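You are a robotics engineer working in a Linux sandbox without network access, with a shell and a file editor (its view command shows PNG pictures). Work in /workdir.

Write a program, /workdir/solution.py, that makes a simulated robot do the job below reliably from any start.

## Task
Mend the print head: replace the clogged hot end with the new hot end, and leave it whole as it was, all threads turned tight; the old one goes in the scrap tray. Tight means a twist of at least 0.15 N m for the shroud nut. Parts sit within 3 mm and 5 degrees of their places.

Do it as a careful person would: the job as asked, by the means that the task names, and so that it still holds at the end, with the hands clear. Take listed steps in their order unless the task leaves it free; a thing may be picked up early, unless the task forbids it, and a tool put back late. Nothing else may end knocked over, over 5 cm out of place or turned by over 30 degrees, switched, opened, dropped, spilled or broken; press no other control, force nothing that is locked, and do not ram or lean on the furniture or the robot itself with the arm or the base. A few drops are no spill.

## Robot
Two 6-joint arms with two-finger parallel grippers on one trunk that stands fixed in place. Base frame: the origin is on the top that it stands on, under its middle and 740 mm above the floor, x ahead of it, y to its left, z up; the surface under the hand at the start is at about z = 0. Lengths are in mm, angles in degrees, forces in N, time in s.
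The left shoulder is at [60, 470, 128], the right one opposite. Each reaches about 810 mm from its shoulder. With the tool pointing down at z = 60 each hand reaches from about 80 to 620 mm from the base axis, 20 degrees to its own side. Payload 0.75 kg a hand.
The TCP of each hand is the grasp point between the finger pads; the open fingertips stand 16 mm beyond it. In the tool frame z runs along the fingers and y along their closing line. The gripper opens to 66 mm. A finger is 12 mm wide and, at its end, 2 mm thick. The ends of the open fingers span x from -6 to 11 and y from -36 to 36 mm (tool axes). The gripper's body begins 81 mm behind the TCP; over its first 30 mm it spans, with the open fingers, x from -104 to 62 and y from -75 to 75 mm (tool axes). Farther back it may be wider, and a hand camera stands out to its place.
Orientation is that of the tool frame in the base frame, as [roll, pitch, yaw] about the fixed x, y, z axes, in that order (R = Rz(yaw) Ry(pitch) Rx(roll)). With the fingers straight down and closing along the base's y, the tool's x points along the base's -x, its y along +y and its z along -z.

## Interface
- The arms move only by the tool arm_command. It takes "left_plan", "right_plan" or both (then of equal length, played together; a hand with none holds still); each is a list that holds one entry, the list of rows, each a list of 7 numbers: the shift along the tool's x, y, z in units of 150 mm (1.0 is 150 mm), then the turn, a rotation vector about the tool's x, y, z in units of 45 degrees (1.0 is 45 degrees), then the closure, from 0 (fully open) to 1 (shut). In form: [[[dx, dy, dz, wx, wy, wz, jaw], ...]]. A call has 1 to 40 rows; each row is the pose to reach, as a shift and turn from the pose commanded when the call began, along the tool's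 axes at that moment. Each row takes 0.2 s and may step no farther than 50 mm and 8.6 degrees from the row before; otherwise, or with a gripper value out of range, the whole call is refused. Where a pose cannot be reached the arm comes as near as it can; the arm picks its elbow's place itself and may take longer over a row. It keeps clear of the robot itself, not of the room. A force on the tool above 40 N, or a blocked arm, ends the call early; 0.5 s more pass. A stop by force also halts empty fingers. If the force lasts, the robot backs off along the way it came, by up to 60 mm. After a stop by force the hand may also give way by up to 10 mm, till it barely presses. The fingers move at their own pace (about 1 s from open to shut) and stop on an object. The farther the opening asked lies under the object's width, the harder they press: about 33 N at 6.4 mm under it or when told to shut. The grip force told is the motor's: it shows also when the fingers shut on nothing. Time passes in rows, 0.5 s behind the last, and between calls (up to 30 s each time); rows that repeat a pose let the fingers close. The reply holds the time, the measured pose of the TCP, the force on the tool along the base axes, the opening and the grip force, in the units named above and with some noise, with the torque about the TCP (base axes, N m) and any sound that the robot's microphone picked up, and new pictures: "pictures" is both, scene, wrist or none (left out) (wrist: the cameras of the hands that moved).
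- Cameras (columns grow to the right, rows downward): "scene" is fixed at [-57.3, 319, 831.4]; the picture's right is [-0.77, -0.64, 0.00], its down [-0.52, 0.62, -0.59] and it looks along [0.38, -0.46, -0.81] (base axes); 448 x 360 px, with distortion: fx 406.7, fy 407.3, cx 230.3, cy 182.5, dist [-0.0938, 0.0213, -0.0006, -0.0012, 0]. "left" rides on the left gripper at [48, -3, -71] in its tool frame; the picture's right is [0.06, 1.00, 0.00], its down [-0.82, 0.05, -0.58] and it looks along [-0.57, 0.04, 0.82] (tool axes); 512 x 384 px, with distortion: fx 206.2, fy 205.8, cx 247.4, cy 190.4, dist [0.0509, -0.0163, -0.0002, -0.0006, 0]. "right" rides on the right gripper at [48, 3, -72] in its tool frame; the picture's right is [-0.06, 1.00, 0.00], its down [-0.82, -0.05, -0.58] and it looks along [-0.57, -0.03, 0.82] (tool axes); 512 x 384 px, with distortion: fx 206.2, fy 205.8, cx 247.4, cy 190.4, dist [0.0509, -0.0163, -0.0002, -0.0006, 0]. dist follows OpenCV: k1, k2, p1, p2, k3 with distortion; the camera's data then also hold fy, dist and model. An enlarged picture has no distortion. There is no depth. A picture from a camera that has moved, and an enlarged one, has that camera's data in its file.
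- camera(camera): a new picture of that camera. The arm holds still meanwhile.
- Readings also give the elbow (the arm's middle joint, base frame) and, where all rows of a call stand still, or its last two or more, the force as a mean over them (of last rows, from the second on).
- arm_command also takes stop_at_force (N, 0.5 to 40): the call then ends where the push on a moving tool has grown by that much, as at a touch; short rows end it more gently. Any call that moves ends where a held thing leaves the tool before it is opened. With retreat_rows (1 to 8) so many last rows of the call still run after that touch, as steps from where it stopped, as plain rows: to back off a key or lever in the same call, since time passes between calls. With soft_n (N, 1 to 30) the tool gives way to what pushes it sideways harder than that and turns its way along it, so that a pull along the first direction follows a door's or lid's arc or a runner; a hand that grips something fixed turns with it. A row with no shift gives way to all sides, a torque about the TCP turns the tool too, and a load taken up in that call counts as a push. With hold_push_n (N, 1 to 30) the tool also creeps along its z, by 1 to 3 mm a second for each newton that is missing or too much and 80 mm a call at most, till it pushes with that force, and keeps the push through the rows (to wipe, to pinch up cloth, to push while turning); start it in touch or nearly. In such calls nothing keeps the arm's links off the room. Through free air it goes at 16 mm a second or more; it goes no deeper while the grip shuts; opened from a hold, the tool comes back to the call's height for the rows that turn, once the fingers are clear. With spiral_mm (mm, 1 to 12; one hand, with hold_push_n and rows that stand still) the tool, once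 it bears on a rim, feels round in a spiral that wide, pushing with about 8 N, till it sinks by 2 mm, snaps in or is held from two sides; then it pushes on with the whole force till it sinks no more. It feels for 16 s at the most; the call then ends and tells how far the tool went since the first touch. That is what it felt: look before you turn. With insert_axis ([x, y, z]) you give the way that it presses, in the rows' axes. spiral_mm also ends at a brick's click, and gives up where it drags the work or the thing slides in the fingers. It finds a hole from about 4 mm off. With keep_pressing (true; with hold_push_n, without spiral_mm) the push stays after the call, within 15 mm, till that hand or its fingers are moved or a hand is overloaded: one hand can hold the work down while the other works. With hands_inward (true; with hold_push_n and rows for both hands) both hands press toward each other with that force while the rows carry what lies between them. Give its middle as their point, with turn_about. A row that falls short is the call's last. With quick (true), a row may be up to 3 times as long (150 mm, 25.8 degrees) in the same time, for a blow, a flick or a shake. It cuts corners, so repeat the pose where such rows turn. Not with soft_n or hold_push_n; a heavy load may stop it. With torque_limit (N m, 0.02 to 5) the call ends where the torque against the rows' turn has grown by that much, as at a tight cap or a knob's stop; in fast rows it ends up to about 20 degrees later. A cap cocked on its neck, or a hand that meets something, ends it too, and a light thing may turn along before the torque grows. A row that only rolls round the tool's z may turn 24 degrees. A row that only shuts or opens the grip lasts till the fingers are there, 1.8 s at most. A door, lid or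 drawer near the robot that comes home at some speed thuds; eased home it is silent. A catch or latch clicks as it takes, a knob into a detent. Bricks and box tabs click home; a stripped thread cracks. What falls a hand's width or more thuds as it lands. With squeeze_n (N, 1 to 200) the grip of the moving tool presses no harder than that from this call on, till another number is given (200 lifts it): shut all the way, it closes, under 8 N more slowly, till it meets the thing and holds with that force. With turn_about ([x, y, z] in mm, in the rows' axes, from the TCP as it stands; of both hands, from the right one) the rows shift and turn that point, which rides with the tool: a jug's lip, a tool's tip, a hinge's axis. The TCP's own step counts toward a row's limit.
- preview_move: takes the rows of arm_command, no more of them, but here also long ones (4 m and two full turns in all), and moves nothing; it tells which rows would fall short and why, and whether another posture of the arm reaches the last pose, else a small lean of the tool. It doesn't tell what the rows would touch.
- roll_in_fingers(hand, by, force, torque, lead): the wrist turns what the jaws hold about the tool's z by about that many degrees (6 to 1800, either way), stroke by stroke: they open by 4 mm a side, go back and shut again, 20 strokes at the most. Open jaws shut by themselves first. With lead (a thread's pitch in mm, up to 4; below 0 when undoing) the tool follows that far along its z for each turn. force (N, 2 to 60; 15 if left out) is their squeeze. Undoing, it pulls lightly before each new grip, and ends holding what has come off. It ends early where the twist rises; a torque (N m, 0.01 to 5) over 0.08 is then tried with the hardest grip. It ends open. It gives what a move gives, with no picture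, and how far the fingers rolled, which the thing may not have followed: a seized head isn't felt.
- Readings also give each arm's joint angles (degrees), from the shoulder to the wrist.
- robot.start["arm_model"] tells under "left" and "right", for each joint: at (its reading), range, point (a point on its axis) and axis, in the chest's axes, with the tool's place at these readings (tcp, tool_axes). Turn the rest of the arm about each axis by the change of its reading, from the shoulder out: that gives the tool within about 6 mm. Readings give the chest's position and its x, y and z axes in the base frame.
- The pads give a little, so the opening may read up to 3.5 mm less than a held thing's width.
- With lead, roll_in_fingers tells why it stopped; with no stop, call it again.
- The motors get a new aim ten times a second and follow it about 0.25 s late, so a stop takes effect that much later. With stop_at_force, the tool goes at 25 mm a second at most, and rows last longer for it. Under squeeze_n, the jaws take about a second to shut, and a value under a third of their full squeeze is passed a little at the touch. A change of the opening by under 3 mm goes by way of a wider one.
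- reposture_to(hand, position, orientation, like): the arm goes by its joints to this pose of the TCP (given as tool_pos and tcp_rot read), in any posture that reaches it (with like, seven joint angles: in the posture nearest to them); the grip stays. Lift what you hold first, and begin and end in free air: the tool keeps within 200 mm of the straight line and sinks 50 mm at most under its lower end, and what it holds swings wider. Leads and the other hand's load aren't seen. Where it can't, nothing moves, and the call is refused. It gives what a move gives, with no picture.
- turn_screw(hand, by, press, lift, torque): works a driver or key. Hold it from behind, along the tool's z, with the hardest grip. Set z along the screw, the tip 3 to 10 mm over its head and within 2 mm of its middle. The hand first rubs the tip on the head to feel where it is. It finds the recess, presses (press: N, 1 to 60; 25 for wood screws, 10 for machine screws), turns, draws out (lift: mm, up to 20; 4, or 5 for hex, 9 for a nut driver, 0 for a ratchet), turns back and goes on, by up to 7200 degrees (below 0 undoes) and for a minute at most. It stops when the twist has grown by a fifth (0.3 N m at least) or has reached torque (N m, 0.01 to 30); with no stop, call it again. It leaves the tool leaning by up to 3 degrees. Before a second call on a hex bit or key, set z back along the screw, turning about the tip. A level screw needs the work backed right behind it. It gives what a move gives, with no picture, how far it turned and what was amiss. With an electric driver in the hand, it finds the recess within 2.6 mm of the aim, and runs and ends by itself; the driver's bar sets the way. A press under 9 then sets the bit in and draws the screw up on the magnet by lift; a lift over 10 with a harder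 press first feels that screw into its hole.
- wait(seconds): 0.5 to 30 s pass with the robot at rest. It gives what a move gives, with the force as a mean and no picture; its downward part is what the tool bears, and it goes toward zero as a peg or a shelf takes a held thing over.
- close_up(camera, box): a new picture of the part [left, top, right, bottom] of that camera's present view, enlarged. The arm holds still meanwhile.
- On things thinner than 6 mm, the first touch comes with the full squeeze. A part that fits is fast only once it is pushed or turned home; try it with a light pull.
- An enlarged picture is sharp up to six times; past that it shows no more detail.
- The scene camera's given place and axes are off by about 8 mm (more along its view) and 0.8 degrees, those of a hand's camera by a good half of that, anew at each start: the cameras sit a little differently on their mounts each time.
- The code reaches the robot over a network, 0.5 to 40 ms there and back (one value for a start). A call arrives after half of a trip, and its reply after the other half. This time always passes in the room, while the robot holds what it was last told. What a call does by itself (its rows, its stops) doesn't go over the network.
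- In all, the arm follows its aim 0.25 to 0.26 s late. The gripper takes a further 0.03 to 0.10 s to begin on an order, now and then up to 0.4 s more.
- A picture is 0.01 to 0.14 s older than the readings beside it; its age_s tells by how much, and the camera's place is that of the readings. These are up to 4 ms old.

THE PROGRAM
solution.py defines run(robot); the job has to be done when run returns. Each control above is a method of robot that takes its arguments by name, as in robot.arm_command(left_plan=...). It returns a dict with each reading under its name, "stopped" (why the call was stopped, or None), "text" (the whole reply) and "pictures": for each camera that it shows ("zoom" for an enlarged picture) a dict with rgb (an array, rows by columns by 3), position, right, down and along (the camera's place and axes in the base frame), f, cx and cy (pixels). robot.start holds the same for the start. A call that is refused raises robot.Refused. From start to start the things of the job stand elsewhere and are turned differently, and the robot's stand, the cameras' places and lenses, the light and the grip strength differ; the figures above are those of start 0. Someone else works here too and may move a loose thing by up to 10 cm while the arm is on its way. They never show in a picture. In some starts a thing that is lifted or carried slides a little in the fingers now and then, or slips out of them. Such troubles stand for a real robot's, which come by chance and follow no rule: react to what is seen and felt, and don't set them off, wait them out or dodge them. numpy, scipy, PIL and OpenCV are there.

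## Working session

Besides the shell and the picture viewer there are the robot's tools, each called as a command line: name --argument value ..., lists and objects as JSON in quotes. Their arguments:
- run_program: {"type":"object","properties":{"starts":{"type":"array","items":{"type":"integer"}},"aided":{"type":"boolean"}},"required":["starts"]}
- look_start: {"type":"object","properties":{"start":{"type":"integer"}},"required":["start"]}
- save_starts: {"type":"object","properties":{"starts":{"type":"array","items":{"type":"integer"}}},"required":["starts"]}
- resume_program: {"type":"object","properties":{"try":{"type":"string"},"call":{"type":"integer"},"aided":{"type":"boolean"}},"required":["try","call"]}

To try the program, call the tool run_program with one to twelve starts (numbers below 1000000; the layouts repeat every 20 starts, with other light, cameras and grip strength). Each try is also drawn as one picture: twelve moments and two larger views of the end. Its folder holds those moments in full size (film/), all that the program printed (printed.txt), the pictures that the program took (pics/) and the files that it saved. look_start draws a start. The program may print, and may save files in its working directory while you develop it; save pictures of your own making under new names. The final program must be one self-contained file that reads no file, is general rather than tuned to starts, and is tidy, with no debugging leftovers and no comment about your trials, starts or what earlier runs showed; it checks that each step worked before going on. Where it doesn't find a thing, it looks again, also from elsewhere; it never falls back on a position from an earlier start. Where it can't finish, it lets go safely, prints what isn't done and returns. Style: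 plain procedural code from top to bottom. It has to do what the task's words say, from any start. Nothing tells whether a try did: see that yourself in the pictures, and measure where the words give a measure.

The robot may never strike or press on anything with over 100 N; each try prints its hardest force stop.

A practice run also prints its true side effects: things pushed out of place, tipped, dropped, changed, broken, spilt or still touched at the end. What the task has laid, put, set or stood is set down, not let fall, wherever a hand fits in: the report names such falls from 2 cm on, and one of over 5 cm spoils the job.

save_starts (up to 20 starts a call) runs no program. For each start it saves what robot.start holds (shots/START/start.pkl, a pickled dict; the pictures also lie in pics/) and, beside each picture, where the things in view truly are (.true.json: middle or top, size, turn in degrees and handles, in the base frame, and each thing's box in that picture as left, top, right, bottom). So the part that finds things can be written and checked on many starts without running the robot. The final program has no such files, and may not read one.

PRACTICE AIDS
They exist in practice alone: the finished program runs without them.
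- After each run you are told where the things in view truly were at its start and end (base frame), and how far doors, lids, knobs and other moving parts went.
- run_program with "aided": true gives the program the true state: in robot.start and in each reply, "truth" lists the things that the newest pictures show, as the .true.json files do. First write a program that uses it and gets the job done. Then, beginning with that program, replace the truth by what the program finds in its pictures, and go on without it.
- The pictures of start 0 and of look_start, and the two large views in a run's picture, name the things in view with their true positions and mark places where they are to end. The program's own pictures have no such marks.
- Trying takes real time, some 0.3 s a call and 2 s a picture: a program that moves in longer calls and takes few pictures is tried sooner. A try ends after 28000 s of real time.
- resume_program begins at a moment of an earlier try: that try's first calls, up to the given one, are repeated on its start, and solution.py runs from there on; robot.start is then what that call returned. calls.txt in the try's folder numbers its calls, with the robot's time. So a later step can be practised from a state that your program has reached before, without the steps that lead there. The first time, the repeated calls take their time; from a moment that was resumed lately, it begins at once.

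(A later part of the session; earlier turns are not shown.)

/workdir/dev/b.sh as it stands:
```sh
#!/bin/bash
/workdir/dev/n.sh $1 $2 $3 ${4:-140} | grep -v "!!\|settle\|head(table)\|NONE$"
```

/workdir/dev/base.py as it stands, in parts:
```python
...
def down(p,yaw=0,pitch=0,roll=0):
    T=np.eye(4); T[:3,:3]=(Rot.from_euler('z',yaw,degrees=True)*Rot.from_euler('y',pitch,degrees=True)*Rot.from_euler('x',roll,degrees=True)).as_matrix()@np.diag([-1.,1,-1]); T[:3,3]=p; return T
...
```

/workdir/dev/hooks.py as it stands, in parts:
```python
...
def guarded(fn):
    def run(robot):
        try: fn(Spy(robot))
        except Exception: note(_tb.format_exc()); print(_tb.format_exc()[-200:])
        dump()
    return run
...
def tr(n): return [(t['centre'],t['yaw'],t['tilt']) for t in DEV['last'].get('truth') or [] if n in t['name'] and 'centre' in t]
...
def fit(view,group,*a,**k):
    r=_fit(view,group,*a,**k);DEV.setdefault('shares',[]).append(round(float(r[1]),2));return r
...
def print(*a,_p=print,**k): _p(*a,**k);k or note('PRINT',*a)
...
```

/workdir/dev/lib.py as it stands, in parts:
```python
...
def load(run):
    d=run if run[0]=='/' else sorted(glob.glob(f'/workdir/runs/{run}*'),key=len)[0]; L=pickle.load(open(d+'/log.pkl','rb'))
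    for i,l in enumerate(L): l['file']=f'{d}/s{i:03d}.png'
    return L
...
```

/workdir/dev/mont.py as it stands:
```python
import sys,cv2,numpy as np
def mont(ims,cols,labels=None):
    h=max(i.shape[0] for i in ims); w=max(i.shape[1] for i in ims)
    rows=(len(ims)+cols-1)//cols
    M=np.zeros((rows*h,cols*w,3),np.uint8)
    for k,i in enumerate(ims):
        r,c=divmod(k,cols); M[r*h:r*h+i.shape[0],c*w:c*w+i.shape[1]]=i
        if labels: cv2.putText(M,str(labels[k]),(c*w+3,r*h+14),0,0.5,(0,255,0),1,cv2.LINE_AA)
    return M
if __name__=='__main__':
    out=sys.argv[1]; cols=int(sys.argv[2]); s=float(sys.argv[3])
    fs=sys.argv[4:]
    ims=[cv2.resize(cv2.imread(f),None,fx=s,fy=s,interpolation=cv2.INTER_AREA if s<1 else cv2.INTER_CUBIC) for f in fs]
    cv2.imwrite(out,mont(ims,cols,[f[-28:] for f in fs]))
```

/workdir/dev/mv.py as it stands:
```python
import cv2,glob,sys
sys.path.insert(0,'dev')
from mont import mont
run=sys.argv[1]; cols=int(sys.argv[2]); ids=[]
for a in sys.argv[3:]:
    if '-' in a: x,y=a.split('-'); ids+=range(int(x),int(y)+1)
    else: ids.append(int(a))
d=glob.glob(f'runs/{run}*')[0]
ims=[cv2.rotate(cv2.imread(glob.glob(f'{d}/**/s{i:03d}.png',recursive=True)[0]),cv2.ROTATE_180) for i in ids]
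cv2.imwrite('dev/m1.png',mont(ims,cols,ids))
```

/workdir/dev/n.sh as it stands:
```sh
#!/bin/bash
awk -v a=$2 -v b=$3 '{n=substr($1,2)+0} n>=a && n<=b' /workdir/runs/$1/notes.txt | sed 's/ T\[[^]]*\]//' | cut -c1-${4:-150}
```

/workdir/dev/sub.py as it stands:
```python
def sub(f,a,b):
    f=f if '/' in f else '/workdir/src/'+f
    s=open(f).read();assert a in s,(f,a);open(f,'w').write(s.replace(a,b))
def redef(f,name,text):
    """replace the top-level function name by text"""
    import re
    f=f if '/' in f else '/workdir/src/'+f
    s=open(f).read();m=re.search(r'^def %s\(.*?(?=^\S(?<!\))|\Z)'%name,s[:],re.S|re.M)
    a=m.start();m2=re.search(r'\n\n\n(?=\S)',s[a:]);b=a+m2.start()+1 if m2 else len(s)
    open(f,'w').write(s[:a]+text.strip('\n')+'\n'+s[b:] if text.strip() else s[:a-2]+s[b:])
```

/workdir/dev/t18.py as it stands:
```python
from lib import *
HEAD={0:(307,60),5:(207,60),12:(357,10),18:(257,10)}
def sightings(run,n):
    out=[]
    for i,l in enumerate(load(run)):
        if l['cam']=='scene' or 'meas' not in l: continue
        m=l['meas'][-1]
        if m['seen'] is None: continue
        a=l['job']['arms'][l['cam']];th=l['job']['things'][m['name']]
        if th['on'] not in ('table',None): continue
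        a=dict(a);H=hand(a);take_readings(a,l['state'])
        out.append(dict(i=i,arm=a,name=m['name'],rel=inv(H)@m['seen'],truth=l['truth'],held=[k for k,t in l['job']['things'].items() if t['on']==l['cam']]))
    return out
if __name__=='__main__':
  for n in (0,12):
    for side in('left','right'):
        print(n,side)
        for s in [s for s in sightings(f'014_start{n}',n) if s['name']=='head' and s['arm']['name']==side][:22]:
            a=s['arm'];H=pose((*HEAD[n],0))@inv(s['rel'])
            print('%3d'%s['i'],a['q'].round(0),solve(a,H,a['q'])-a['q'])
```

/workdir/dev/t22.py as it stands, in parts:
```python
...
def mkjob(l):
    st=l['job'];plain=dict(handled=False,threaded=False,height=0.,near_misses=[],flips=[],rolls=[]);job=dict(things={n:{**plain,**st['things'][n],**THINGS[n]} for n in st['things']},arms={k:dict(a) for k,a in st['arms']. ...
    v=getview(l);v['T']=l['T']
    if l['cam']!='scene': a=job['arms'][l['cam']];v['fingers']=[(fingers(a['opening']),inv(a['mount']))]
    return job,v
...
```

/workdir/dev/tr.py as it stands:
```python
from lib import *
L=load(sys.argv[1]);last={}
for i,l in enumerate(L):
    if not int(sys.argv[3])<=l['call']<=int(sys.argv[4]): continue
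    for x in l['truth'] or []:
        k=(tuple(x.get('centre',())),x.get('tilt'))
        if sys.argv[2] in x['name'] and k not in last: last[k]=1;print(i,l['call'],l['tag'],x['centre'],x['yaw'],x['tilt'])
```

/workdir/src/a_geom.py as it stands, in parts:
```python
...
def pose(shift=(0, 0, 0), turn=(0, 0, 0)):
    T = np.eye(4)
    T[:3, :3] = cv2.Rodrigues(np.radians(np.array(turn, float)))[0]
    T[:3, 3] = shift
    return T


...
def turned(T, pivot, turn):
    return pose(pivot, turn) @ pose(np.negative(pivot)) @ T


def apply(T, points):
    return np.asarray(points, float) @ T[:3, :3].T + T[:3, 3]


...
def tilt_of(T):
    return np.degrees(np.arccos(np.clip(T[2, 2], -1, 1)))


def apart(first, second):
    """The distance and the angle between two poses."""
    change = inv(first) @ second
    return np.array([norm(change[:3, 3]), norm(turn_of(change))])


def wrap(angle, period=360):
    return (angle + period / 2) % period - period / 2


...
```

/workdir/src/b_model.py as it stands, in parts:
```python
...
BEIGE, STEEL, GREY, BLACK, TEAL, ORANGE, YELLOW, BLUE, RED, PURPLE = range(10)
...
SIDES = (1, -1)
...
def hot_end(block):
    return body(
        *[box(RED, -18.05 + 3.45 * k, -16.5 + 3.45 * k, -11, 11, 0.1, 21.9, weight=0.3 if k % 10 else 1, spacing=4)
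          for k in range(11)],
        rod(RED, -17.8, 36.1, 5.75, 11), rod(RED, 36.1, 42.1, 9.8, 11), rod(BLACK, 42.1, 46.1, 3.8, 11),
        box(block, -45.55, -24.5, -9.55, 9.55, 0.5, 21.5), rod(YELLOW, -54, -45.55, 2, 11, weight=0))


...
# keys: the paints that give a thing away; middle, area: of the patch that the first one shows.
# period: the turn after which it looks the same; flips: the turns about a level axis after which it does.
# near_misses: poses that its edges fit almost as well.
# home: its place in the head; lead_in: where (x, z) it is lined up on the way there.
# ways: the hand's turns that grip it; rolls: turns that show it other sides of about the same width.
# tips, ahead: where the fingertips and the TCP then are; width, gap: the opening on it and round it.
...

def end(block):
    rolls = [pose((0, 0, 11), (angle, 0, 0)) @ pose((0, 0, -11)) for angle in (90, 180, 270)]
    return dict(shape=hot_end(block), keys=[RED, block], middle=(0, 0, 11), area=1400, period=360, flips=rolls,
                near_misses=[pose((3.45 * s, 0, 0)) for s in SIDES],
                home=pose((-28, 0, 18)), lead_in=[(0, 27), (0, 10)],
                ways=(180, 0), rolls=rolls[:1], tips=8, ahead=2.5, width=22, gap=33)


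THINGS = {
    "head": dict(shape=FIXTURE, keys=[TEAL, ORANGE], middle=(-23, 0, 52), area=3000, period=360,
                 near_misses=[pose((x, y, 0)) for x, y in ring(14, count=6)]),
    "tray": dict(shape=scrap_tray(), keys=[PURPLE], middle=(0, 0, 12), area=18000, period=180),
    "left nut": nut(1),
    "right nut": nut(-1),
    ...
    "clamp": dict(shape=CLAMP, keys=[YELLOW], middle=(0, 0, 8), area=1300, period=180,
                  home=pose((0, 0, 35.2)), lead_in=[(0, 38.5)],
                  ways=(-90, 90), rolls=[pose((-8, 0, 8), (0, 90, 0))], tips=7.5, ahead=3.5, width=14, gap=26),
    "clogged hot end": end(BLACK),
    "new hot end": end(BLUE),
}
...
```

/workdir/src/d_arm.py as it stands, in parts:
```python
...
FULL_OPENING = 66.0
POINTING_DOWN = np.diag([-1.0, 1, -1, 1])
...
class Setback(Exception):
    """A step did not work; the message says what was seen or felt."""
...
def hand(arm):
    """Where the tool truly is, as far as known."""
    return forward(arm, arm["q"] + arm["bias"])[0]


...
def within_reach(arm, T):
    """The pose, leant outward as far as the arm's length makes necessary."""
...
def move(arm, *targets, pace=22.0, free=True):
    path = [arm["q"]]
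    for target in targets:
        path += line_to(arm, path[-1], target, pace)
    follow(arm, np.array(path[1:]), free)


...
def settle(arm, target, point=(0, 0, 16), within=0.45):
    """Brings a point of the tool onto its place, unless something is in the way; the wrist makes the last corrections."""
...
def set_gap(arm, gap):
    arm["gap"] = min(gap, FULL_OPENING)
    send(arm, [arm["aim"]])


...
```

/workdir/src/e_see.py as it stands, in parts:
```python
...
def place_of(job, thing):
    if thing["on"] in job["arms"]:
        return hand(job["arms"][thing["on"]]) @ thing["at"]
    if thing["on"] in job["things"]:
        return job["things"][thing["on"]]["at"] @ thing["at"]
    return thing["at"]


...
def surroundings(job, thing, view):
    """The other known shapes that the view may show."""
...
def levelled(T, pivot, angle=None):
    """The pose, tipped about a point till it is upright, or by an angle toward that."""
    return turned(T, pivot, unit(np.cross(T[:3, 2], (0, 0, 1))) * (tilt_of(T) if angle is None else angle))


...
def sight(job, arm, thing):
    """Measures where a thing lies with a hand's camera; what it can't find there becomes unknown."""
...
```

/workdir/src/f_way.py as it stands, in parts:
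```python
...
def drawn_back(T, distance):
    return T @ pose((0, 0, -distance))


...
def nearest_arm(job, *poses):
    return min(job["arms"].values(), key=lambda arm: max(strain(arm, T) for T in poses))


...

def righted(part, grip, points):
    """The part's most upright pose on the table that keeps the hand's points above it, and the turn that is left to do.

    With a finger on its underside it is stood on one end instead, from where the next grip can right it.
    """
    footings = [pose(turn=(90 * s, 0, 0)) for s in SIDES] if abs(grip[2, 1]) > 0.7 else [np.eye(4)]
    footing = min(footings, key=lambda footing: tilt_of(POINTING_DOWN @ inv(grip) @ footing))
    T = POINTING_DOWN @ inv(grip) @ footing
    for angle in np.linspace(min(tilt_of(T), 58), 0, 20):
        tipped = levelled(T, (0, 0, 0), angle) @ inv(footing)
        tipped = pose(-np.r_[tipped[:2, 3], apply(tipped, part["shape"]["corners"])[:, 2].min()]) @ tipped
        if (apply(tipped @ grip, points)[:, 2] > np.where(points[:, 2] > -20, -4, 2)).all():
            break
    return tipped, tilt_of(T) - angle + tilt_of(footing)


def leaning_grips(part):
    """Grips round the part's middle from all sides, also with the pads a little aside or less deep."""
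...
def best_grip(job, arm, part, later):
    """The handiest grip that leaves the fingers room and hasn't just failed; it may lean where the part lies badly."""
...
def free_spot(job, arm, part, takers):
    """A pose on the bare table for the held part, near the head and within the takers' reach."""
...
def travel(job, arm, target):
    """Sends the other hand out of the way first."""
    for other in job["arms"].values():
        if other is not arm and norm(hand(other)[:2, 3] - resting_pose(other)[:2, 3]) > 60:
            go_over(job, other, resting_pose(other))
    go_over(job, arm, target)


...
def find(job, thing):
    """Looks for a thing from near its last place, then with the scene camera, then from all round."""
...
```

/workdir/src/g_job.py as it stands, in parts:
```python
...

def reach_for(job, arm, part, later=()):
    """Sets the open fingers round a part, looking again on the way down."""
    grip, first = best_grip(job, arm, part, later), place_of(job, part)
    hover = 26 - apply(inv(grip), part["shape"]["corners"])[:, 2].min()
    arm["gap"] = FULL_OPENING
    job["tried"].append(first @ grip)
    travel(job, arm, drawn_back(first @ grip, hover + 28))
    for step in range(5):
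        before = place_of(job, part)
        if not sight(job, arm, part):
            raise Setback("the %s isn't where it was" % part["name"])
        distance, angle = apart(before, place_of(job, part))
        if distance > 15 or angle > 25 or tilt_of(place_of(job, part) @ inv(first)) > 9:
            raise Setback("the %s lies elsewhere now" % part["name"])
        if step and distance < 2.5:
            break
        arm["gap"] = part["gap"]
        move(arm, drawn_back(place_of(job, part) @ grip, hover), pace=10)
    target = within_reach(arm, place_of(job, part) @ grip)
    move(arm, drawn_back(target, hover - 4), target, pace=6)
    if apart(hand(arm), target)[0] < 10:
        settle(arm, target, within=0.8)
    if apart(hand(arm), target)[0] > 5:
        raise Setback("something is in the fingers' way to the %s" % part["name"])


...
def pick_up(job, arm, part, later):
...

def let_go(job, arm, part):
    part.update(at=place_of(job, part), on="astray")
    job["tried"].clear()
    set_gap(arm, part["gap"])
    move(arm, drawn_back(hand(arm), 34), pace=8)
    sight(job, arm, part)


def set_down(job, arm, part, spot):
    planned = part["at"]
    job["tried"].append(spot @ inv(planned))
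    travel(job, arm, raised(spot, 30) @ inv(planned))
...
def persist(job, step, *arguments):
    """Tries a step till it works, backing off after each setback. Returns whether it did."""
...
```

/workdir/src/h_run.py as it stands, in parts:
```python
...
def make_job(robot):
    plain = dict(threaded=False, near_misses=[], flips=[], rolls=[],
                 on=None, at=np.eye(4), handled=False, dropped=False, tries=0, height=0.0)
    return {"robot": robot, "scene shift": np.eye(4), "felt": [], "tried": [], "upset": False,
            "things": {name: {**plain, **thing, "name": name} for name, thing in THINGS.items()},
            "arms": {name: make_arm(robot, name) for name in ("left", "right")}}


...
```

```bash
cd /workdir; for s in 13 17; do grep "measure.*new hot" runs/027_start$s/notes.txt | awk '{print $4,$7}' | uniq | tr '\n' ' '; echo; done; grep -h SOUND runs/027*/notes.txt | grep reach | cut -c1-170; grep -h SOUND runs/027*/notes.txt | grep short | cut -c1-170; grep -B12 "STOP.*at 50" runs/027_start6/notes.txt | grep -v '!!' | cut -c1-150
```

```text
#21 end(None) #23 end(None) #24 end(table) #132 end(table) #133 end(table) #134 end(right) #135 end(astray) #136 end(table) #137 end(table) #139 end(None) #140 end(table) #141 end(table) #143 end(None) #144 end(table) #146 end(None) #147 end(left) #149 end(left) #151 end(left) #153 end(astray) #155 end(None) 
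#21 end(None) #23 end(None) #24 end(table) #118 end(table) #119 end(table) #121 end(None) #123 end(astray) #124 end(astray) #126 end(astray) #128 end(left) #130 end(left) #132 end(left) #134 end(astray) #136 end(None) 
[437 911s] SOUND ut of reach, approached as far as the arm can: row 3 (row 3: the arm would meet the robot's body; short by 7.0 mm and 0.0 degrees)
[442 928s] SOUND ut of reach, approached as far as the arm can: row 2 (row 2: the arm would meet the robot's body; short by 6.0 mm and 0.0 degrees)
[335 709s] SOUND each, approached as far as the arm can: row 5 (row 5: joint 5 at its end (1 is at the shoulder); short by 12.0 mm and 1.0 degrees)
[337 712s] SOUND each, approached as far as the arm can: row 2 (row 2: joint 5 at its end (1 is at the shoulder); short by 10.0 mm and 0.0 degrees)
[437 911s] SOUND ut of reach, approached as far as the arm can: row 3 (row 3: the arm would meet the robot's body; short by 7.0 mm and 0.0 degrees)
[442 928s] SOUND ut of reach, approached as far as the arm can: row 2 (row 2: the arm would meet the robot's body; short by 6.0 mm and 0.0 degrees)
[447 938s] measure #145 fan(None) 0.76 0.76 o0.91 -> [-5.9  8.5 12.4] [-40.7 -12.7  -2.8]
[447 938s] measure #145 fan(None) 0.44 0.53 -> NONE
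[447 938s] measure #145 fan(None) 0.49 0.46 -> NONE
[447 938s] measure #145 fan(None) 0.51 0.51 -> NONE
[447 938s] measure #145 fan(None) 0.51 0.51 -> NONE
[447 938s] measure #145 fan(None) 0.46 0.54 -> NONE
[448 945s] move l [217.6 326.5  36.1] [-25.6  28.4  82.6] err [ 2.4  5.3 -2.3] 
[449 945s] measure #146 fan(astray) 0.72 0.72 o0.91 -> [ 0.9 -0.5  0.1] [-0.3 -0.1  0.1]
[451 945s] measure #148 fan(None) o0.70 0.51 0.52 -> NONE
[451 945s] measure #148 fan(None) 0.51 0.55 -> NONE
[451 945s] measure #148 fan(None) 0.06 0.07 -> NONE
[451 945s] measure #148 fan(None) o0.79 0.98 o0.81 -> [-0.8 -2.7 -1.1] [ 0.8  0.6 -8.3]
[452 952s] STOP arm_command stopped in row 10 (left hand): the force on the tool passed its limit at 50 N (the readings are from after the
```

```bash
cd /workdir; python dev/mv.py 027_start13 3 132 135 137 141 144 153; dev/b.sh 027_start6 425 460 140 | grep -v "None)"; cd dev; python tr.py 027_start6 fan 420 460
```

```text
[426 888s] move l [257.3  55.7  90.2] [  1.7   0.4 -88.5] err [-0.6 -0.6 -1.4] 
[427 888s] measure #135 clamp(astray) 0.98 o0.94 -> [ 0.4  0.  -0.1] [-0.4  0.  -0.1]
[428 888s] mount === left clamp on head [ 0.6 -0.5 -0.4] [-0.3 -0.2 -0.3]
[428 888s] STEP True
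[428 888s] CHECKPOINT bring fan head
[429 892s] move l [214.3 288.5  63.4] [ -0.6  -0.3 -94.3] err [ 0.7 -1.9  0.8] 
[430 892s] measure #137 fan(table) 0.6 0.6 o0.88 -> [-0.7 -0.8  2.7] [ 0.3 -0.  -0.4]
[433 892s] PRINT Setback: the fan lies elsewhere now.
[434 904s] move l [214.7 288.5 117.6] [ -1.2  -1.  -94.1] err [0.5 0.  2.6] F[0.0, -0.5, 0.2] op 65.9 ff 0.0
[435 910s] move l [219.1 345.4  55.8] [-47.2 -41.2 -86.4] err [-0.5 -3.4  1.9] 
[436 910s] measure #141 fan(astray) 1.0 o0.95 -> [ 0.2  2.2 -1.1] [-0.8  1.   0.6]
[437 911s] SOUND ut of reach, approached as far as the arm can: row 3 (row 3: the arm would meet the robot's body; short by 7.0 mm and 0.0 d
[437 911s] PRINT Setback: the left arm fell short.
[438 914s] move l [213.2 335.3 113.1] [-48.9 -40.8 -85.9] err [-6.  -0.2 -1.9] F[-2.0, -0.9, 0.4] op 53.9 ff 0.0
[440 927s] move l [163.4 291.8  61.4] [ -3.9 -45.5  -4.4] err [-4.1 -6.8 -1.1] 
[441 927s] measure #142 fan(astray) 1.0 o0.98 -> [ 4.  -1.4 -1.7] [ 1.5 -0.  -0.5]
[442 928s] SOUND ut of reach, approached as far as the arm can: row 2 (row 2: the arm would meet the robot's body; short by 6.0 mm and 0.0 d
[442 928s] PRINT Setback: the left arm fell short.
[443 931s] move l [163.7 289.2 114. ] [ -4.1 -46.7  -3.8] err [ 0.5  1.7 -1. ] F[-0.2, 3.0, -0.5] op 53.9 ff 0.1
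[444 938s] move l [222.8 338.9  63.3] [-27.4  27.5  82. ] err [5.9 5.3 0.5] 
[445 938s] measure #143 fan(astray) 0.46 0.75 o0.95 -> [-4.5  1.6  2.1] [-0.9 -0.5  0.1]
[448 945s] move l [217.6 326.5  36.1] [-25.6  28.4  82.6] err [ 2.4  5.3 -2.3] 
[449 945s] measure #146 fan(astray) 0.72 0.72 o0.91 -> [ 0.9 -0.5  0.1] [-0.3 -0.1  0.1]
[452 952s] STOP arm_command stopped in row 10 (left hand): the force on the tool passed its limit at 50 N (the readings are from after the
[452 952s] PRINT Setback: stopped in row 10 (left hand): the force on the tool passed its limit at 50 N (the readings are from after the sto
[453 956s] move l [217.8 306.7 116. ] [-26.2  28.8  81.9] err [ 0.7 -2.6  1. ] F[-2.4, 0.2, -1.6] op 54.2 ff 0.0
[454 963s] move l [206.5 235.6  49.5] [ 41.7 -42.6  77.7] err [-2.5 -1.4 -3.8] 
[455 963s] measure #149 fan(astray) 1.0 o0.97 -> [ 0.1 -1.4  0. ] [ 1.3  0.3 -0.1]
[456 965s] move l [211.4 257.7  33.6] [ 40.3 -43.9  78.4] err [-0.1 -2.  -3.6] 
[457 965s] measure #150 fan(astray) 1.0 o0.94 -> [ 0.3 -0.1  0.1] [-0. -0.  0.]
[458 968s] move l [213.9 282.9  17.7] [ 39.6 -44.1  78.1] err [ 0.  -2.5 -0.7] 
[459 969s] move l [213.  284.8  17.7] [ 39.9 -44.1  78.4] err [-0.8 -0.5 -0.6] 
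135 427 sight_at [217.0, 289.0, 5.0] -96.0 180
135 427 sight_at [102.0, 191.0, 9.0] -90.0 0
```

View /workdir/dev/m1.png

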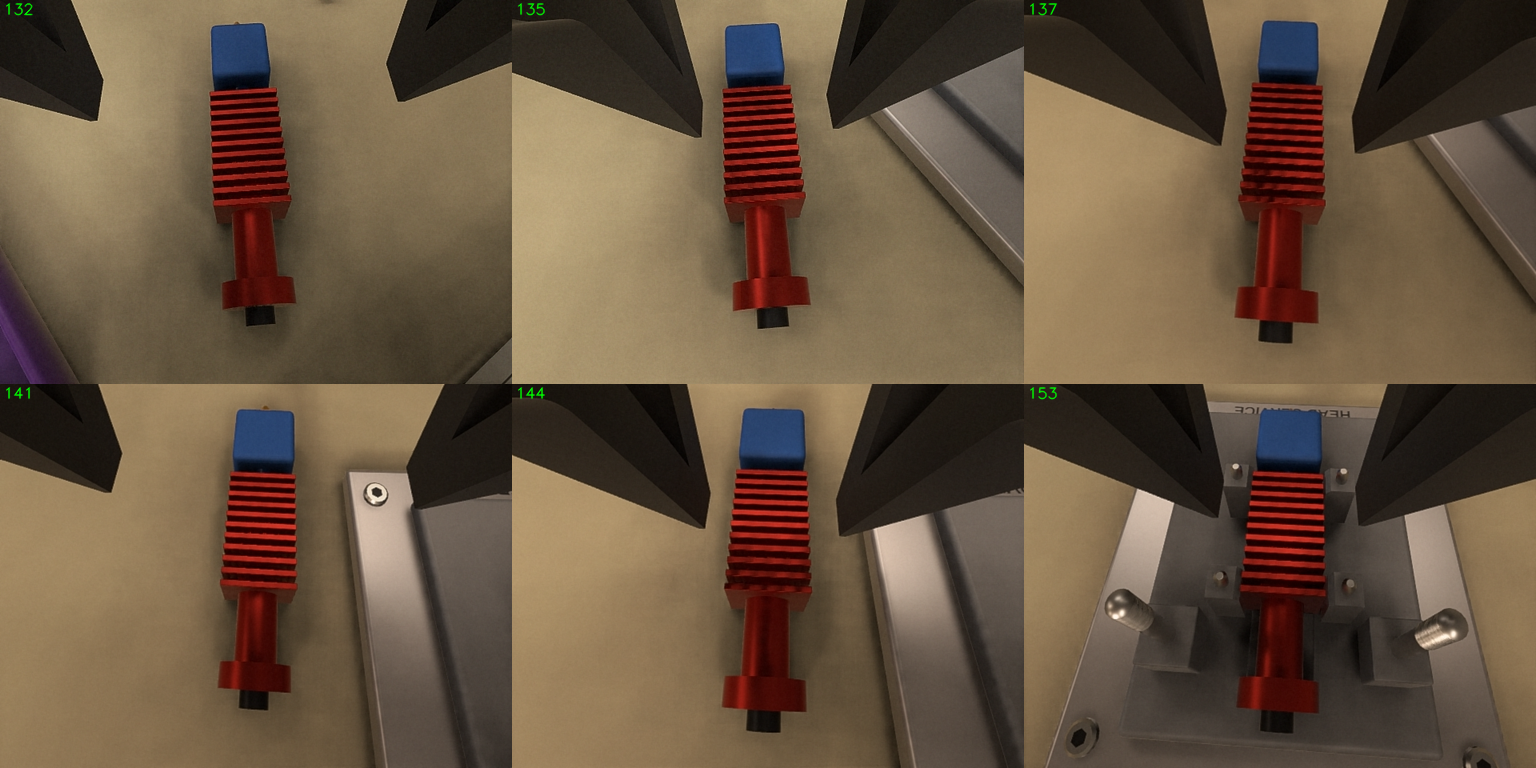

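```bash
cd /workdir/dev; python - <<'E'
from sub import *
sub('b_model.py','''def end(block):
    rolls = [pose((0, 0, 11), (angle, 0, 0)) @ pose((0, 0, -11)) for angle in (90, 180, 270)]
    return dict(shape=hot_end(block), keys=[RED, block], middle=(0, 0, 11), area=1400, period=360, flips=rolls,
                near_misses=[pose((3.45 * s, 0, 0)) for s in SIDES],
                home=pose((-28, 0, 18)), lead_in=[(0, 27), (0, 10)],
                ways=(180, 0), rolls=rolls[:1], tips=8, ahead=2.5, width=22, gap=33)
''','''def end(block, flips):
    quarter, *flips = [turned(np.eye(4), (0, 0, 11), (angle, 0, 0)) for angle in (90, *flips)]
    return dict(shape=hot_end(block), keys=[RED, block], middle=(0, 0, 11), area=1400, period=360, flips=flips,
                near_misses=[pose((3.45 * s, 0, 0)) for s in SIDES],
                home=pose((-28, 0, 18)), lead_in=[(0, 27), (0, 10)],
                ways=(180, 0), rolls=[quarter, inv(quarter)], tips=8, ahead=2.5, width=22, gap=33)
''')
sub('b_model.py','end(BLACK)','end(BLACK, (90, 180, 270))')
sub('b_model.py','end(BLUE)','end(BLUE, (180,))')
sub('b_model.py','''                  home=pose((0, 0, 35.2)), lead_in=[(0, 38.5)],
''','''                  home=pose((0, 0, 35.2)), lead_in=[(0, 38.5)], stands=[pose(turn=(90 * s, 0, 0)) for s in SIDES],
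''')
sub('b_model.py','rolls=[quarter, inv(quarter)]','rolls=[quarter]')
sub('b_model.py','flips: the turns about a level axis after which it does.','flips: turns about a level axis that make no difference.')
sub('b_model.py','''# ways: the''','''# stands: frames that are upright while it stands on an end.
# ways: the''')
sub('h_run.py','flips=[], rolls=[],','flips=[], rolls=[], stands=[],')
redef('f_way.py','righted','''
def righted(part, grip, points):
    """The part's most upright pose on the table that keeps the hand's points above it, and the turn that is left.

    With a finger on its underside it is stood on an end if it can be; from there the next grip rights it.
    """
    on_end = abs(grip[2, 1]) > 0.7 and len(part["stands"]) > 0
    footing = min(part["stands"] if on_end else [np.eye(4)] + part["flips"],
                  key=lambda footing: tilt_of(POINTING_DOWN @ inv(grip) @ footing))
    T = POINTING_DOWN @ inv(grip) @ footing
    for angle in np.linspace(min(tilt_of(T), 58), 0, 20):
        tipped = levelled(T, (0, 0, 0), angle) @ inv(footing)
        tipped = pose(-np.r_[tipped[:2, 3], apply(tipped, part["shape"]["corners"])[:, 2].min()]) @ tipped
        if (apply(tipped @ grip, points)[:, 2] > np.where(points[:, 2] > -20, -4, 2)).all():
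            break
    return tipped, tilt_of(T) - angle + 90 * on_end
''')
redef('g_job.py','let_go','''
def let_go(job, arm, part):
    """Opens the fingers and draws them back; where one lies under the part, it slides out level first."""
    part.update(at=place_of(job, part), on="astray")
    job["tried"].clear()
    set_gap(arm, part["gap"])
    if abs(hand(arm)[2, 1]) > 0.5:
        move(arm, pose(-28 * hand(arm)[:3, 2] * (1, 1, 0)) @ hand(arm), pace=4, free=False)
    move(arm, drawn_back(hand(arm), 34), pace=8)
    sight(job, arm, part)
''')
redef('g_job.py','reach_for','''
def reach_for(job, arm, part, later=()):
    """Sets the open fingers round a part, looking again on the way down."""
    grip, first = best_grip(job, arm, part, later), place_of(job, part)
    hover = 26 - apply(inv(grip), part["shape"]["corners"])[:, 2].min()
    arm["gap"] = FULL_OPENING
    job["tried"].append(first @ grip)
    travel(job, arm, drawn_back(first @ grip, hover + 28))
    for looks_left in range(4, -1, -1):
        if not sight(job, arm, part):
            raise Setback("the %s isn't where it was" % part["name"])
        place = place_of(job, part)
        if (apart(first, place) > (15, 25)).any() or tilt_of(place @ inv(first)) > 9:
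            raise Setback("the %s lies elsewhere now" % part["name"])
        if apart(hand(arm), drawn_back(place @ grip, hover))[0] < 4 or not looks_left:
            break
        arm["gap"] = part["gap"]
        move(arm, drawn_back(place @ grip, hover), pace=10)
    target = within_reach(arm, place @ grip)
    move(arm, drawn_back(target, hover - 4), target, pace=6)
    if apart(hand(arm), target)[0] < 10:
        settle(arm, target, within=0.8)
    if apart(hand(arm), target)[0] > 5:
        raise Setback("something is in the fingers' way to the %s" % part["name"])
''')
E
cat > x15.py <<'E'
# only the new hot end: rolled by a quarter on purpose several times, then righted by the program
def run(robot):
    job=make_job(robot);p=job['things']['new hot end'];persist(job,survey);Q=p['rolls'][0];_r=righted
    def flip(job):
        if not p['on']: find(job,p)
        arm=nearest_arm(job,place_of(job,p))
        if p['on'] not in job['arms']: pick_up(job,arm,p,[])
        arm=job['arms'][p['on']]
        globals()['righted']=lambda q,g,pts:(_r(q,Q@g,pts)[0]@Q,0)
        try: set_down(job,arm,p,free_spot(job,arm,p,[arm]))
        finally: globals()['righted']=_r
    for k in range(4):
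        persist(job,flip);print('flipped',p['on'],tilt_of(p['at']).round(),tr('new'))
        persist(job,bring,p,'table');print('righted',p['on'],tilt_of(p['at']).round(),tr('new'))
run=guarded(run)
E
cd ..; ./build.sh x15; cd dev; timeout 400 python mock.py 0
```

```text
flipped astray 90.0 []
righted table 0.0 []
flipped astray 90.0 []
righted table 0.0 []
flipped astray 90.0 []
righted table 0.0 []
flipped astray 90.0 []
righted table 0.0 []
mock 0 t 274 calls 109 {'left nut': 0.0, 'right nut': 0.0, 'shroud': 0.0, 'fan': 0.0, 'clamp': 0.0, 'clogged hot end': 0.0, 'new hot end': 144.7} in tray [-261.74 -103.06   18.  ] {'left nut': 0.0, 'right nut': 0.0}
```

run_program --starts '[0,3,13]' --aided true

```text
start 0: the program ran to its end; ended at 511 s after 217 calls; force stops 0; side effects: none; picture: runs/028_start0/film.png
truly, at the start (base frame, mm): new hot end middle [399.0, -24.0, 11.0], turned 178.0 degrees; neck clamp middle [307.0, 60.0, 43.0], turned -90.0 degrees; cooling fan middle [279.0, 60.0, 46.0], turned -90.0 degrees; fan shroud middle [282.0, 60.0, 46.0], turned -90.0 degrees; shroud nut middle [307.0, 89.0, 62.0], turned -90.0 degrees; shroud nut middle [307.0, 31.0, 62.0], turned -90.0 degrees; clogged hot end middle [275.0, 60.0, 29.0], turned -90.0 degrees; scrap top [252.0, -220.0, 4.0], turned -117.0 degrees; scrap tray middle [252.0, -220.0, 12.0], turned -117.0 degrees; leaflet middle [566.0, 5.0, 133.0], turned -94.0 degrees
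truly, at the end (base frame, mm): new hot end middle [268.0, 194.0, 11.0], turned 57.0 degrees; neck clamp middle [307.0, 60.0, 43.0], turned -90.0 degrees; cooling fan middle [279.0, 60.0, 46.0], turned -90.0 degrees; fan shroud middle [282.0, 60.0, 46.0], turned -90.0 degrees; shroud nut middle [307.0, 89.0, 62.0], turned -90.0 degrees; shroud nut middle [307.0, 31.0, 62.0], turned -90.0 degrees; clogged hot end middle [275.0, 60.0, 29.0], turned -90.0 degrees; scrap top [252.0, -220.0, 4.0], turned -117.0 degrees; scrap tray middle [252.0, -220.0, 12.0], turned -117.0 degrees; leaflet middle [566.0, 5.0, 133.0], turned -94.0 degrees
flipped astray 89.0 [([194.0, -70.0, 11.0], -149.0, 90)]
righted table 0.0 [([200.0, -35.0, 11.0], -71.0, 90)]
Setback: the new hot end lies elsewhere now.
Setback: stopped in row 11 (right hand): the held thing left the tool; the commanded pose is now the measured one.
flipped astray 90.0 [([237.0, -69.0, 11.0], -131.0, 90)]
righted table 0.0 [([171.0, -36.0, 11.0], 61.0, 180)]
flipped astray 90.0 [([238.0, -68.0, 11.0], 73.0, 90)]
righted table 0.0 [([250.0, 181.0, 11.0], 172.0, 90)]
flipped table 0.0 [([268.0, 194.0, 11.0], 57.0, 180)]
righted table 0.0 [([268.0, 194.0, 11.0], 57.0, 180)]

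start 3: the program ran to its end; ended at 426 s after 211 calls; force stops 0; side effects: none; picture: runs/028_start3/film.png
truly, at the start (base frame, mm): new hot end middle [354.0, 105.0, 11.0], turned -20.0 degrees; neck clamp middle [257.0, 60.0, 43.0], turned -90.0 degrees; cooling fan middle [229.0, 60.0, 46.0], turned -90.0 degrees; fan shroud middle [232.0, 60.0, 46.0], turned -90.0 degrees; shroud nut middle [257.0, 89.0, 62.0], turned -90.0 degrees; shroud nut middle [257.0, 31.0, 62.0], turned -90.0 degrees; clogged hot end middle [225.0, 60.0, 29.0], turned -90.0 degrees; scrap top [263.0, -162.0, 4.0], turned 163.0 degrees; leaflet middle [516.0, -8.0, 133.0], turned -89.0 degrees; scrap tray middle [263.0, -162.0, 12.0], turned 163.0 degrees
truly, at the end (base frame, mm): new hot end middle [183.0, 204.0, 11.0], turned -151.0 degrees; neck clamp middle [257.0, 60.0, 43.0], turned -90.0 degrees; cooling fan middle [229.0, 60.0, 46.0], turned -90.0 degrees; fan shroud middle [232.0, 60.0, 46.0], turned -90.0 degrees; shroud nut middle [257.0, 89.0, 62.0], turned -90.0 degrees; shroud nut middle [257.0, 31.0, 62.0], turned -90.0 degrees; clogged hot end middle [225.0, 60.0, 29.0], turned -90.0 degrees; scrap top [263.0, -162.0, 4.0], turned 163.0 degrees; scrap tray middle [263.0, -162.0, 12.0], turned 163.0 degrees; leaflet middle [516.0, -8.0, 133.0], turned -89.0 degrees
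flipped astray 89.0 [([185.0, 204.0, 11.0], 103.0, 90)]
righted table 0.0 [([219.0, 210.0, 11.0], 117.0, 90)]
Setback: the new hot end lies elsewhere now.
flipped astray 90.0 [([232.0, 174.0, 11.0], 151.0, 90)]
righted table 0.0 [([218.0, 211.0, 11.0], 121.0, 90)]
Setback: the new hot end lies elsewhere now.
flipped astray 90.0 [([231.0, 175.0, 11.0], 153.0, 90)]
righted table 0.0 [([205.0, 212.0, 11.0], 120.0, 90)]
Setback: the new hot end lies elsewhere now.
flipped astray 90.0 [([230.0, 176.0, 11.0], 154.0, 90)]
righted table 0.0 [([183.0, 204.0, 11.0], -151.0, 180)]

start 13: the program ran to its end; ended at 450 s after 226 calls; force stops 1, the hardest at 40 N; side effects: none; picture: runs/028_start13/film.png
truly, at the start (base frame, mm): new hot end middle [332.0, -68.0, 11.0], turned -119.0 degrees; neck clamp middle [257.0, 60.0, 43.0], turned -90.0 degrees; cooling fan middle [229.0, 60.0, 46.0], turned -90.0 degrees; fan shroud middle [232.0, 60.0, 46.0], turned -90.0 degrees; shroud nut middle [257.0, 89.0, 62.0], turned -90.0 degrees; shroud nut middle [257.0, 31.0, 62.0], turned -90.0 degrees; clogged hot end middle [225.0, 60.0, 29.0], turned -90.0 degrees; scrap top [307.0, -206.0, 4.0], turned -79.0 degrees; scrap tray middle [307.0, -206.0, 12.0], turned -79.0 degrees; leaflet middle [512.0, 46.0, 133.0], turned -91.0 degrees
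truly, at the end (base frame, mm): new hot end middle [183.0, 195.0, 11.0], turned 34.0 degrees; cooling fan middle [229.0, 60.0, 46.0], turned -90.0 degrees; fan shroud middle [232.0, 60.0, 46.0], turned -90.0 degrees; shroud nut middle [257.0, 89.0, 62.0], turned -90.0 degrees; shroud nut middle [257.0, 31.0, 62.0], turned -90.0 degrees; clogged hot end middle [225.0, 60.0, 29.0], turned -90.0 degrees; scrap top [307.0, -206.0, 4.0], turned -79.0 degrees; scrap tray middle [307.0, -206.0, 12.0], turned -79.0 degrees; leaflet middle [512.0, 46.0, 133.0], turned -91.0 degrees
flipped astray 90.0 [([194.0, -85.0, 11.0], -84.0, 90)]
righted table 0.0 [([175.0, -43.0, 11.0], 64.0, 180)]
Setback: the right arm fell short.
Setback: the new hot end lies elsewhere now.
flipped table 0.0 [([137.0, -122.0, 11.0], -161.0, 180)]
righted table 0.0 [([137.0, -122.0, 11.0], -161.0, 180)]
flipped table 0.0 [([166.0, -108.0, 11.0], -59.0, 90)]
righted table 0.0 [([166.0, -108.0, 11.0], -59.0, 90)]
Setback: the right arm fell short.
Setback: the right arm fell short.
Setback: the right arm fell short.
Setback: the new hot end lies elsewhere now.
flipped astray 90.0 [([196.0, -83.0, 11.0], -59.0, 90)]
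Setback: the right arm fell short.
Setback: stopped in row 6 (right hand): the force on the tool passed its limit at 40 N (the readings are from after the stop); the commanded pose is now the measured one.
Setback: the right arm fell short.
righted table 0.0 [([183.0, 195.0, 11.0], 34.0, 0)]
```

```bash
cd /workdir/dev; cat t22.py lib.py | head -70; dev=1; ../dev/b.sh 028_start3 60 100 150 | grep "measure\|===\|PRINT" | head -40
```

```text
from t18 import *
def mkjob(l):
    st=l['job'];plain=dict(handled=False,threaded=False,height=0.,near_misses=[],flips=[],rolls=[]);job=dict(things={n:{**plain,**st['things'][n],**THINGS[n]} for n in st['things']},arms={k:dict(a) for k,a in st['arms'].items()},**{"felt":[],"tried":[],**st['rest']})
    v=getview(l);v['T']=l['T']
    if l['cam']!='scene': a=job['arms'][l['cam']];v['fingers']=[(fingers(a['opening']),inv(a['mount']))]
    return job,v
if __name__=='__main__':
  R={}
  for n in (0,5,12,18):
    L=load(f'014_start{n}')
    for i,l in enumerate(L):
        if 'meas' not in l: continue
        m=l['meas'][-1];nm=m['name']
        if m['seen'] is None or l['job']['things'][nm]['on']!='head' or i>52: continue
        job,v=mkjob(L[i-1]);head=job['things']['head']
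        for t in things_on(job,'head'): t['at']=t['home']@pose(turn=(0,0,22.5 if t.get('threaded') and len(sys.argv)>1 else 0))
        sh,s1,_=fit(v,moved(L[i-1]['meas'][-1]['seen'],pieces(job,head)),surroundings(job,head,v),head['at'],[5,5,5,2,2,2],(8,5,3));seen=sh@L[i-1]['meas'][-1]['seen']
        _,v2=mkjob(l);v2['T']=head['at']@inv(seen)@v['T'];t=job['things'][nm]
        g=v2['T']@inv(l['T'])@m['seen']
        sh,s2,_=fit(v2,[(t['shape'],g)],surroundings(job,t,v2),g,[5,5,5,2,2,2],(8,5,3))
        e=inv(head['at']@pose(t['home'][:3,3]))@sh@g
        R.setdefault(nm[-3:],[]).append(np.r_[n,i,e[:3,3],e[1,2]*-57.3,e[0,2]*57.3,yaw_of(e),s1,s2])
  for k,r in R.items():
    r=np.array(r)
    if k=='nut': print(r)
    print(k,len(r),r[:,2:].mean(0),r[:,2:8].std(0))
import glob,pickle,sys,os
sys.path.insert(0,'/workdir/dev')
from mont import mont
for _f in sorted(glob.glob('/workdir/src/[a-y]_*.py')): exec(compile(open(_f).read(),_f,'exec'))
np.set_printoptions(precision=2,suppress=True,linewidth=220)
def load(run):
    d=run if run[0]=='/' else sorted(glob.glob(f'/workdir/runs/{run}*'),key=len)[0]; L=pickle.load(open(d+'/log.pkl','rb'))
    for i,l in enumerate(L): l['file']=f'{d}/s{i:03d}.png'
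    return L
def getview(l):
    p=dict(l['pic']); p['rgb']=cv2.imread(l['file'])[:,:,::-1]
    if 'dist' in p:
        K=np.array([[p['f'],0,p['cx']],[0,p['fy'],p['cy']],[0,0,1]]);K2=K.copy();K2[1,1]=p['f']
        p['rgb']=cv2.undistort(np.ascontiguousarray(p['rgb']),K,np.array(p['dist']),None,K2)
    return make_view(p)
def rpose(r,h):
    T=np.eye(4); T[:3,:3]=Rotation.from_euler('xyz',r[h+'_tcp_rot'],degrees=True).as_matrix(); T[:3,3]=r[h+'_tool_pos']; return T
def overlay(view,group,others=[],s=2,rot=True,gain=1):
    im=cv2.resize(np.clip(255*(view['rgb'][:,:,::-1]/255)**(1/gain),0,255).astype(np.uint8),None,fx=s,fy=s,interpolation=cv2.INTER_CUBIC)
    m=match_edges(view,group,others,np.eye(4),5) if group else None
    if m is not None:
        g,mer=nearest_peaks(m,np.zeros(len(m['J'])),1.2)
        for p,k in zip(project(view,m['points']),mer):
            q=((p+.5)*s-.5)
            if s>=2: cv2.circle(im,tuple(np.round(q*16).astype(int)),14,(0,255,0) if k>.3 else (255,0,255),-1,cv2.LINE_AA,4)
            else: im[int(round(q[1])),int(round(q[0]))]=(0,255,0) if k>.3 else (255,0,255)
    return cv2.rotate(im,cv2.ROTATE_180) if rot else im
def bundle(items,P,free,reaches=(12,8,6,4,4,4),sig=3.0,verbose=True):
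    """items: dicts(view, build(P)->group in object frame, T object pose, others, slack). Refines P[free] and each T."""
    P=dict(P);P0=dict(P);n=len(free)
    for it in items: it.setdefault('T0',it['T'].copy())
    for reach in reaches:
        Ms=[];cache={}
        for it in items:
            b=it['build']
            if b not in cache:
                g=b(P);base=np.vstack([apply(T,s['samples'][:,0]) for s,T in g]);D=[]
                for k in free:
                    g2=b({**P,k:P[k]+1e-4});D.append((np.vstack([apply(T,s['samples'][:,0]) for s,T in g2])-base)/1e-4)
                from scipy.spatial import cKDTree
                cache[b]=(g,cKDTree(base),np.array(D).reshape(n,len(base),3))
            g,tree,D=cache[b]
            m=match_edges(it['view'],[(s,it['T']@T) for s,T in g],it.get('others',[]),it['T'],reach+1)
            idx=tree.query(apply(inv(it['T']),m['points']))[1]
[66 128s] measure #35 new hot end(None) o0.89 0.83 o0.90 -> [ 0.6 -1.6  0.4] [-0.9 -0.3 -0.1]
[66 128s] measure #35 new hot end(None) o0.90 0.83 o0.90 -> [-0.2 -0.6  0.4] [-1.1 -0.3 -0.1]
[66 128s] measure #35 new hot end(None) 0.83 o0.90 -> [-0.7  3.5 -0.5] [18.2 -0.2 -0.1]
[66 128s] measure #35 new hot end(None) 0.9 o0.89 -> [-0.5 -0.3 -0.5] [ 0.6  0.6 -0.3]
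[66 128s] measure #35 new hot end(None) 0.66 0.68 0.68 0.9 o0.89 -> [0.3 5.7 6.9] [-23.2  15.2  -3.7]
[66 128s] measure #35 new hot end(None) 0.83 o0.90 -> [-0.1  4.2 -4.3] [-20.7  -0.3   0. ]
[66 128s] measure #35 new hot end(None) 0.9 o0.89 -> [-0.7 -1.2 -5.1] [24.4 -0.6  0.2]
[66 128s] measure #35 new hot end(None) 0.67 0.69 0.76 0.9 o0.89 -> [-0.9 -6.1 -2.1] [-44.4  -0.4   0.5]
[66 128s] measure #35 new hot end(None) 0.35 0.83 o0.90 -> [ 6.  17.2 -6. ] [ 12.8 -14.1 -29.9]
[66 128s] measure #35 new hot end(None) 0.9 o0.89 -> [ 0.1  0.3 -3.2] [  0.5 -15.5   0.4]
[66 128s] measure #35 new hot end(None) 0.62 0.69 0.71 0.83 o0.90 -> [ 0.4  2.1 -7.3] [-43.   -0.3   0.1]
[66 128s] set_down === left new hot end on astray [186.3 213.8  11.2] [-55.7 -86.   86.6]
[66 128s] PRINT flipped astray 89.0 [([185.0, 204.0, 11.0], 103.0, 90)]
[68 145s] measure #36 new hot end(astray) 0.84 o0.88 -> [-0.2  0.7 -1.3] [-0.  -0.2  0.2]
[70 147s] measure #37 new hot end(astray) 0.83 o0.89 -> [ 0.1 -0.2 -0. ] [-0.1  0.  -0.1]
[76 156s] pick_up === left new hot end on left [ 3.1 10.8 12.7] [89.5  7.  -7.1]
[78 163s] measure #38 new hot end(left) 0.84 o0.86 -> [-0.1 -0.  -0.3] [-0.   0.   0.2]
[86 174s] measure #41 new hot end(None) o0.86 0.8 o0.91 -> [ 0.7 -2.8 -0.2] [1.4 0.2 2.4]
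[86 174s] measure #41 new hot end(None) 0.25 0.79 o0.91 -> [  2.7  -2.2 -11.1] [  8.9 -18.2  17.4]
[86 174s] measure #41 new hot end(None) 0.32 0.8 o0.91 -> [ 1.8  9.  -6.6] [-18.1   0.7   2.2]
[86 174s] measure #41 new hot end(None) 0.64 0.8 o0.91 -> [-1.4  6.8 -0. ] [21.4 -0.2  2.4]
[86 174s] set_down === left new hot end on table [212.5 214.4  -0.2] [  0.   0. 116.]
[86 174s] PRINT righted table 0.0 [([219.0, 210.0, 11.0], 117.0, 90)]
[88 187s] measure #42 new hot end(table) 0.8 o0.91 -> [ 1.   0.9 -0.8] [-0.2 -0.5  1.4]
[90 187s] measure #44 new hot end(None) o0.93 0.78 o0.90 -> [-0.2 -1.  -1. ] [-0.5 -0.7  1.5]
[90 187s] measure #44 new hot end(None) o0.93 0.95 o0.91 -> [-0.8  0.7 -0.6] [ 0.5 -0.7  0.2]
[90 187s] PRINT Setback: the new hot end lies elsewhere now.
[93 203s] measure #45 new hot end(astray) 0.92 o0.95 -> [ 0.1 -0.6  0.2] [-0.   0.2 -0.6]
[95 205s] measure #46 new hot end(astray) 0.91 o0.94 -> [ 0.2  0.1 -0. ] [-0.  -0.1 -0. ]
[98 211s] pick_up === left new hot end on left [ 3.3 10.8 12.3] [ 88.3  21.  -21. ]
[100 217s] measure #47 new hot end(left) 0.91 o0.95 -> [-0.2 -0.4 -0.2] [-0.1 -0.1  0.1]
```

```bash
cd /workdir/dev; cat > t48.py <<'E'
from t22 import *
Q=THINGS['new hot end']['rolls'][0];R=[]
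for d in sorted(glob.glob('/workdir/runs/02[078]_*')):
    for i,l in enumerate(load(d)):
        ms=[m for m in l.get('meas',[]) if m['name']=='new hot end' and m['seen'] is not None]
        t=[t for t in l['truth'] or [] if t['name']=='new hot end']
        if not ms or not t or l['cam']=='scene': continue
        job,v=mkjob(l);p=job['things']['new hot end'];T=ms[0]['seen'];s=[]
        for G in (T,T@Q):
            sh,x=fit(v,[(p['shape'],G)],surroundings(job,p,v),G@pose(p['middle']),[3,3,3,2,2,4],(5,3));s.append((abs(abs(wrap(tilt_of(G),180))-abs(wrap(t[0]['tilt'],180))),x))
        s.sort();R.append((int(d[-11:].split('_')[0][-2:]),int(d.split('start')[-1]),i,t[0]['tilt'],s[0][1],s[0][1]-s[1][1],180-tilt_of(hand(job['arms'][l['cam']]))))
R=np.array(R)
for k in (R[:,6]<30,R[:,6]>=30):
  for m in (abs(R[:,3]-90)>30,abs(R[:,3]-90)<=30): print((k&m).sum(),np.percentile(R[k&m,5],[0,2,10,50,90]).round(3))
print(R[(R[:,5]<0.03)&(R[:,6]<30)])
E
python t48.py
```

```text
211 [-0.01  0.03  0.05  0.08  0.11]
77 [0.   0.04 0.11 0.14 0.17]
32 [-0.04 -0.02  0.    0.1   0.15]
17 [-0.01 -0.01  0.01  0.07  0.09]
[[ 20.    14.    21.     0.     0.88   0.     0.39]
 [ 27.    13.   139.    90.     0.77   0.     0.01]
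 [ 27.    13.   140.    90.     0.75   0.01   0.24]
 [ 27.    17.   121.    56.     0.92  -0.01   0.48]
 [ 27.    17.   123.    56.     0.92  -0.     1.02]]
```

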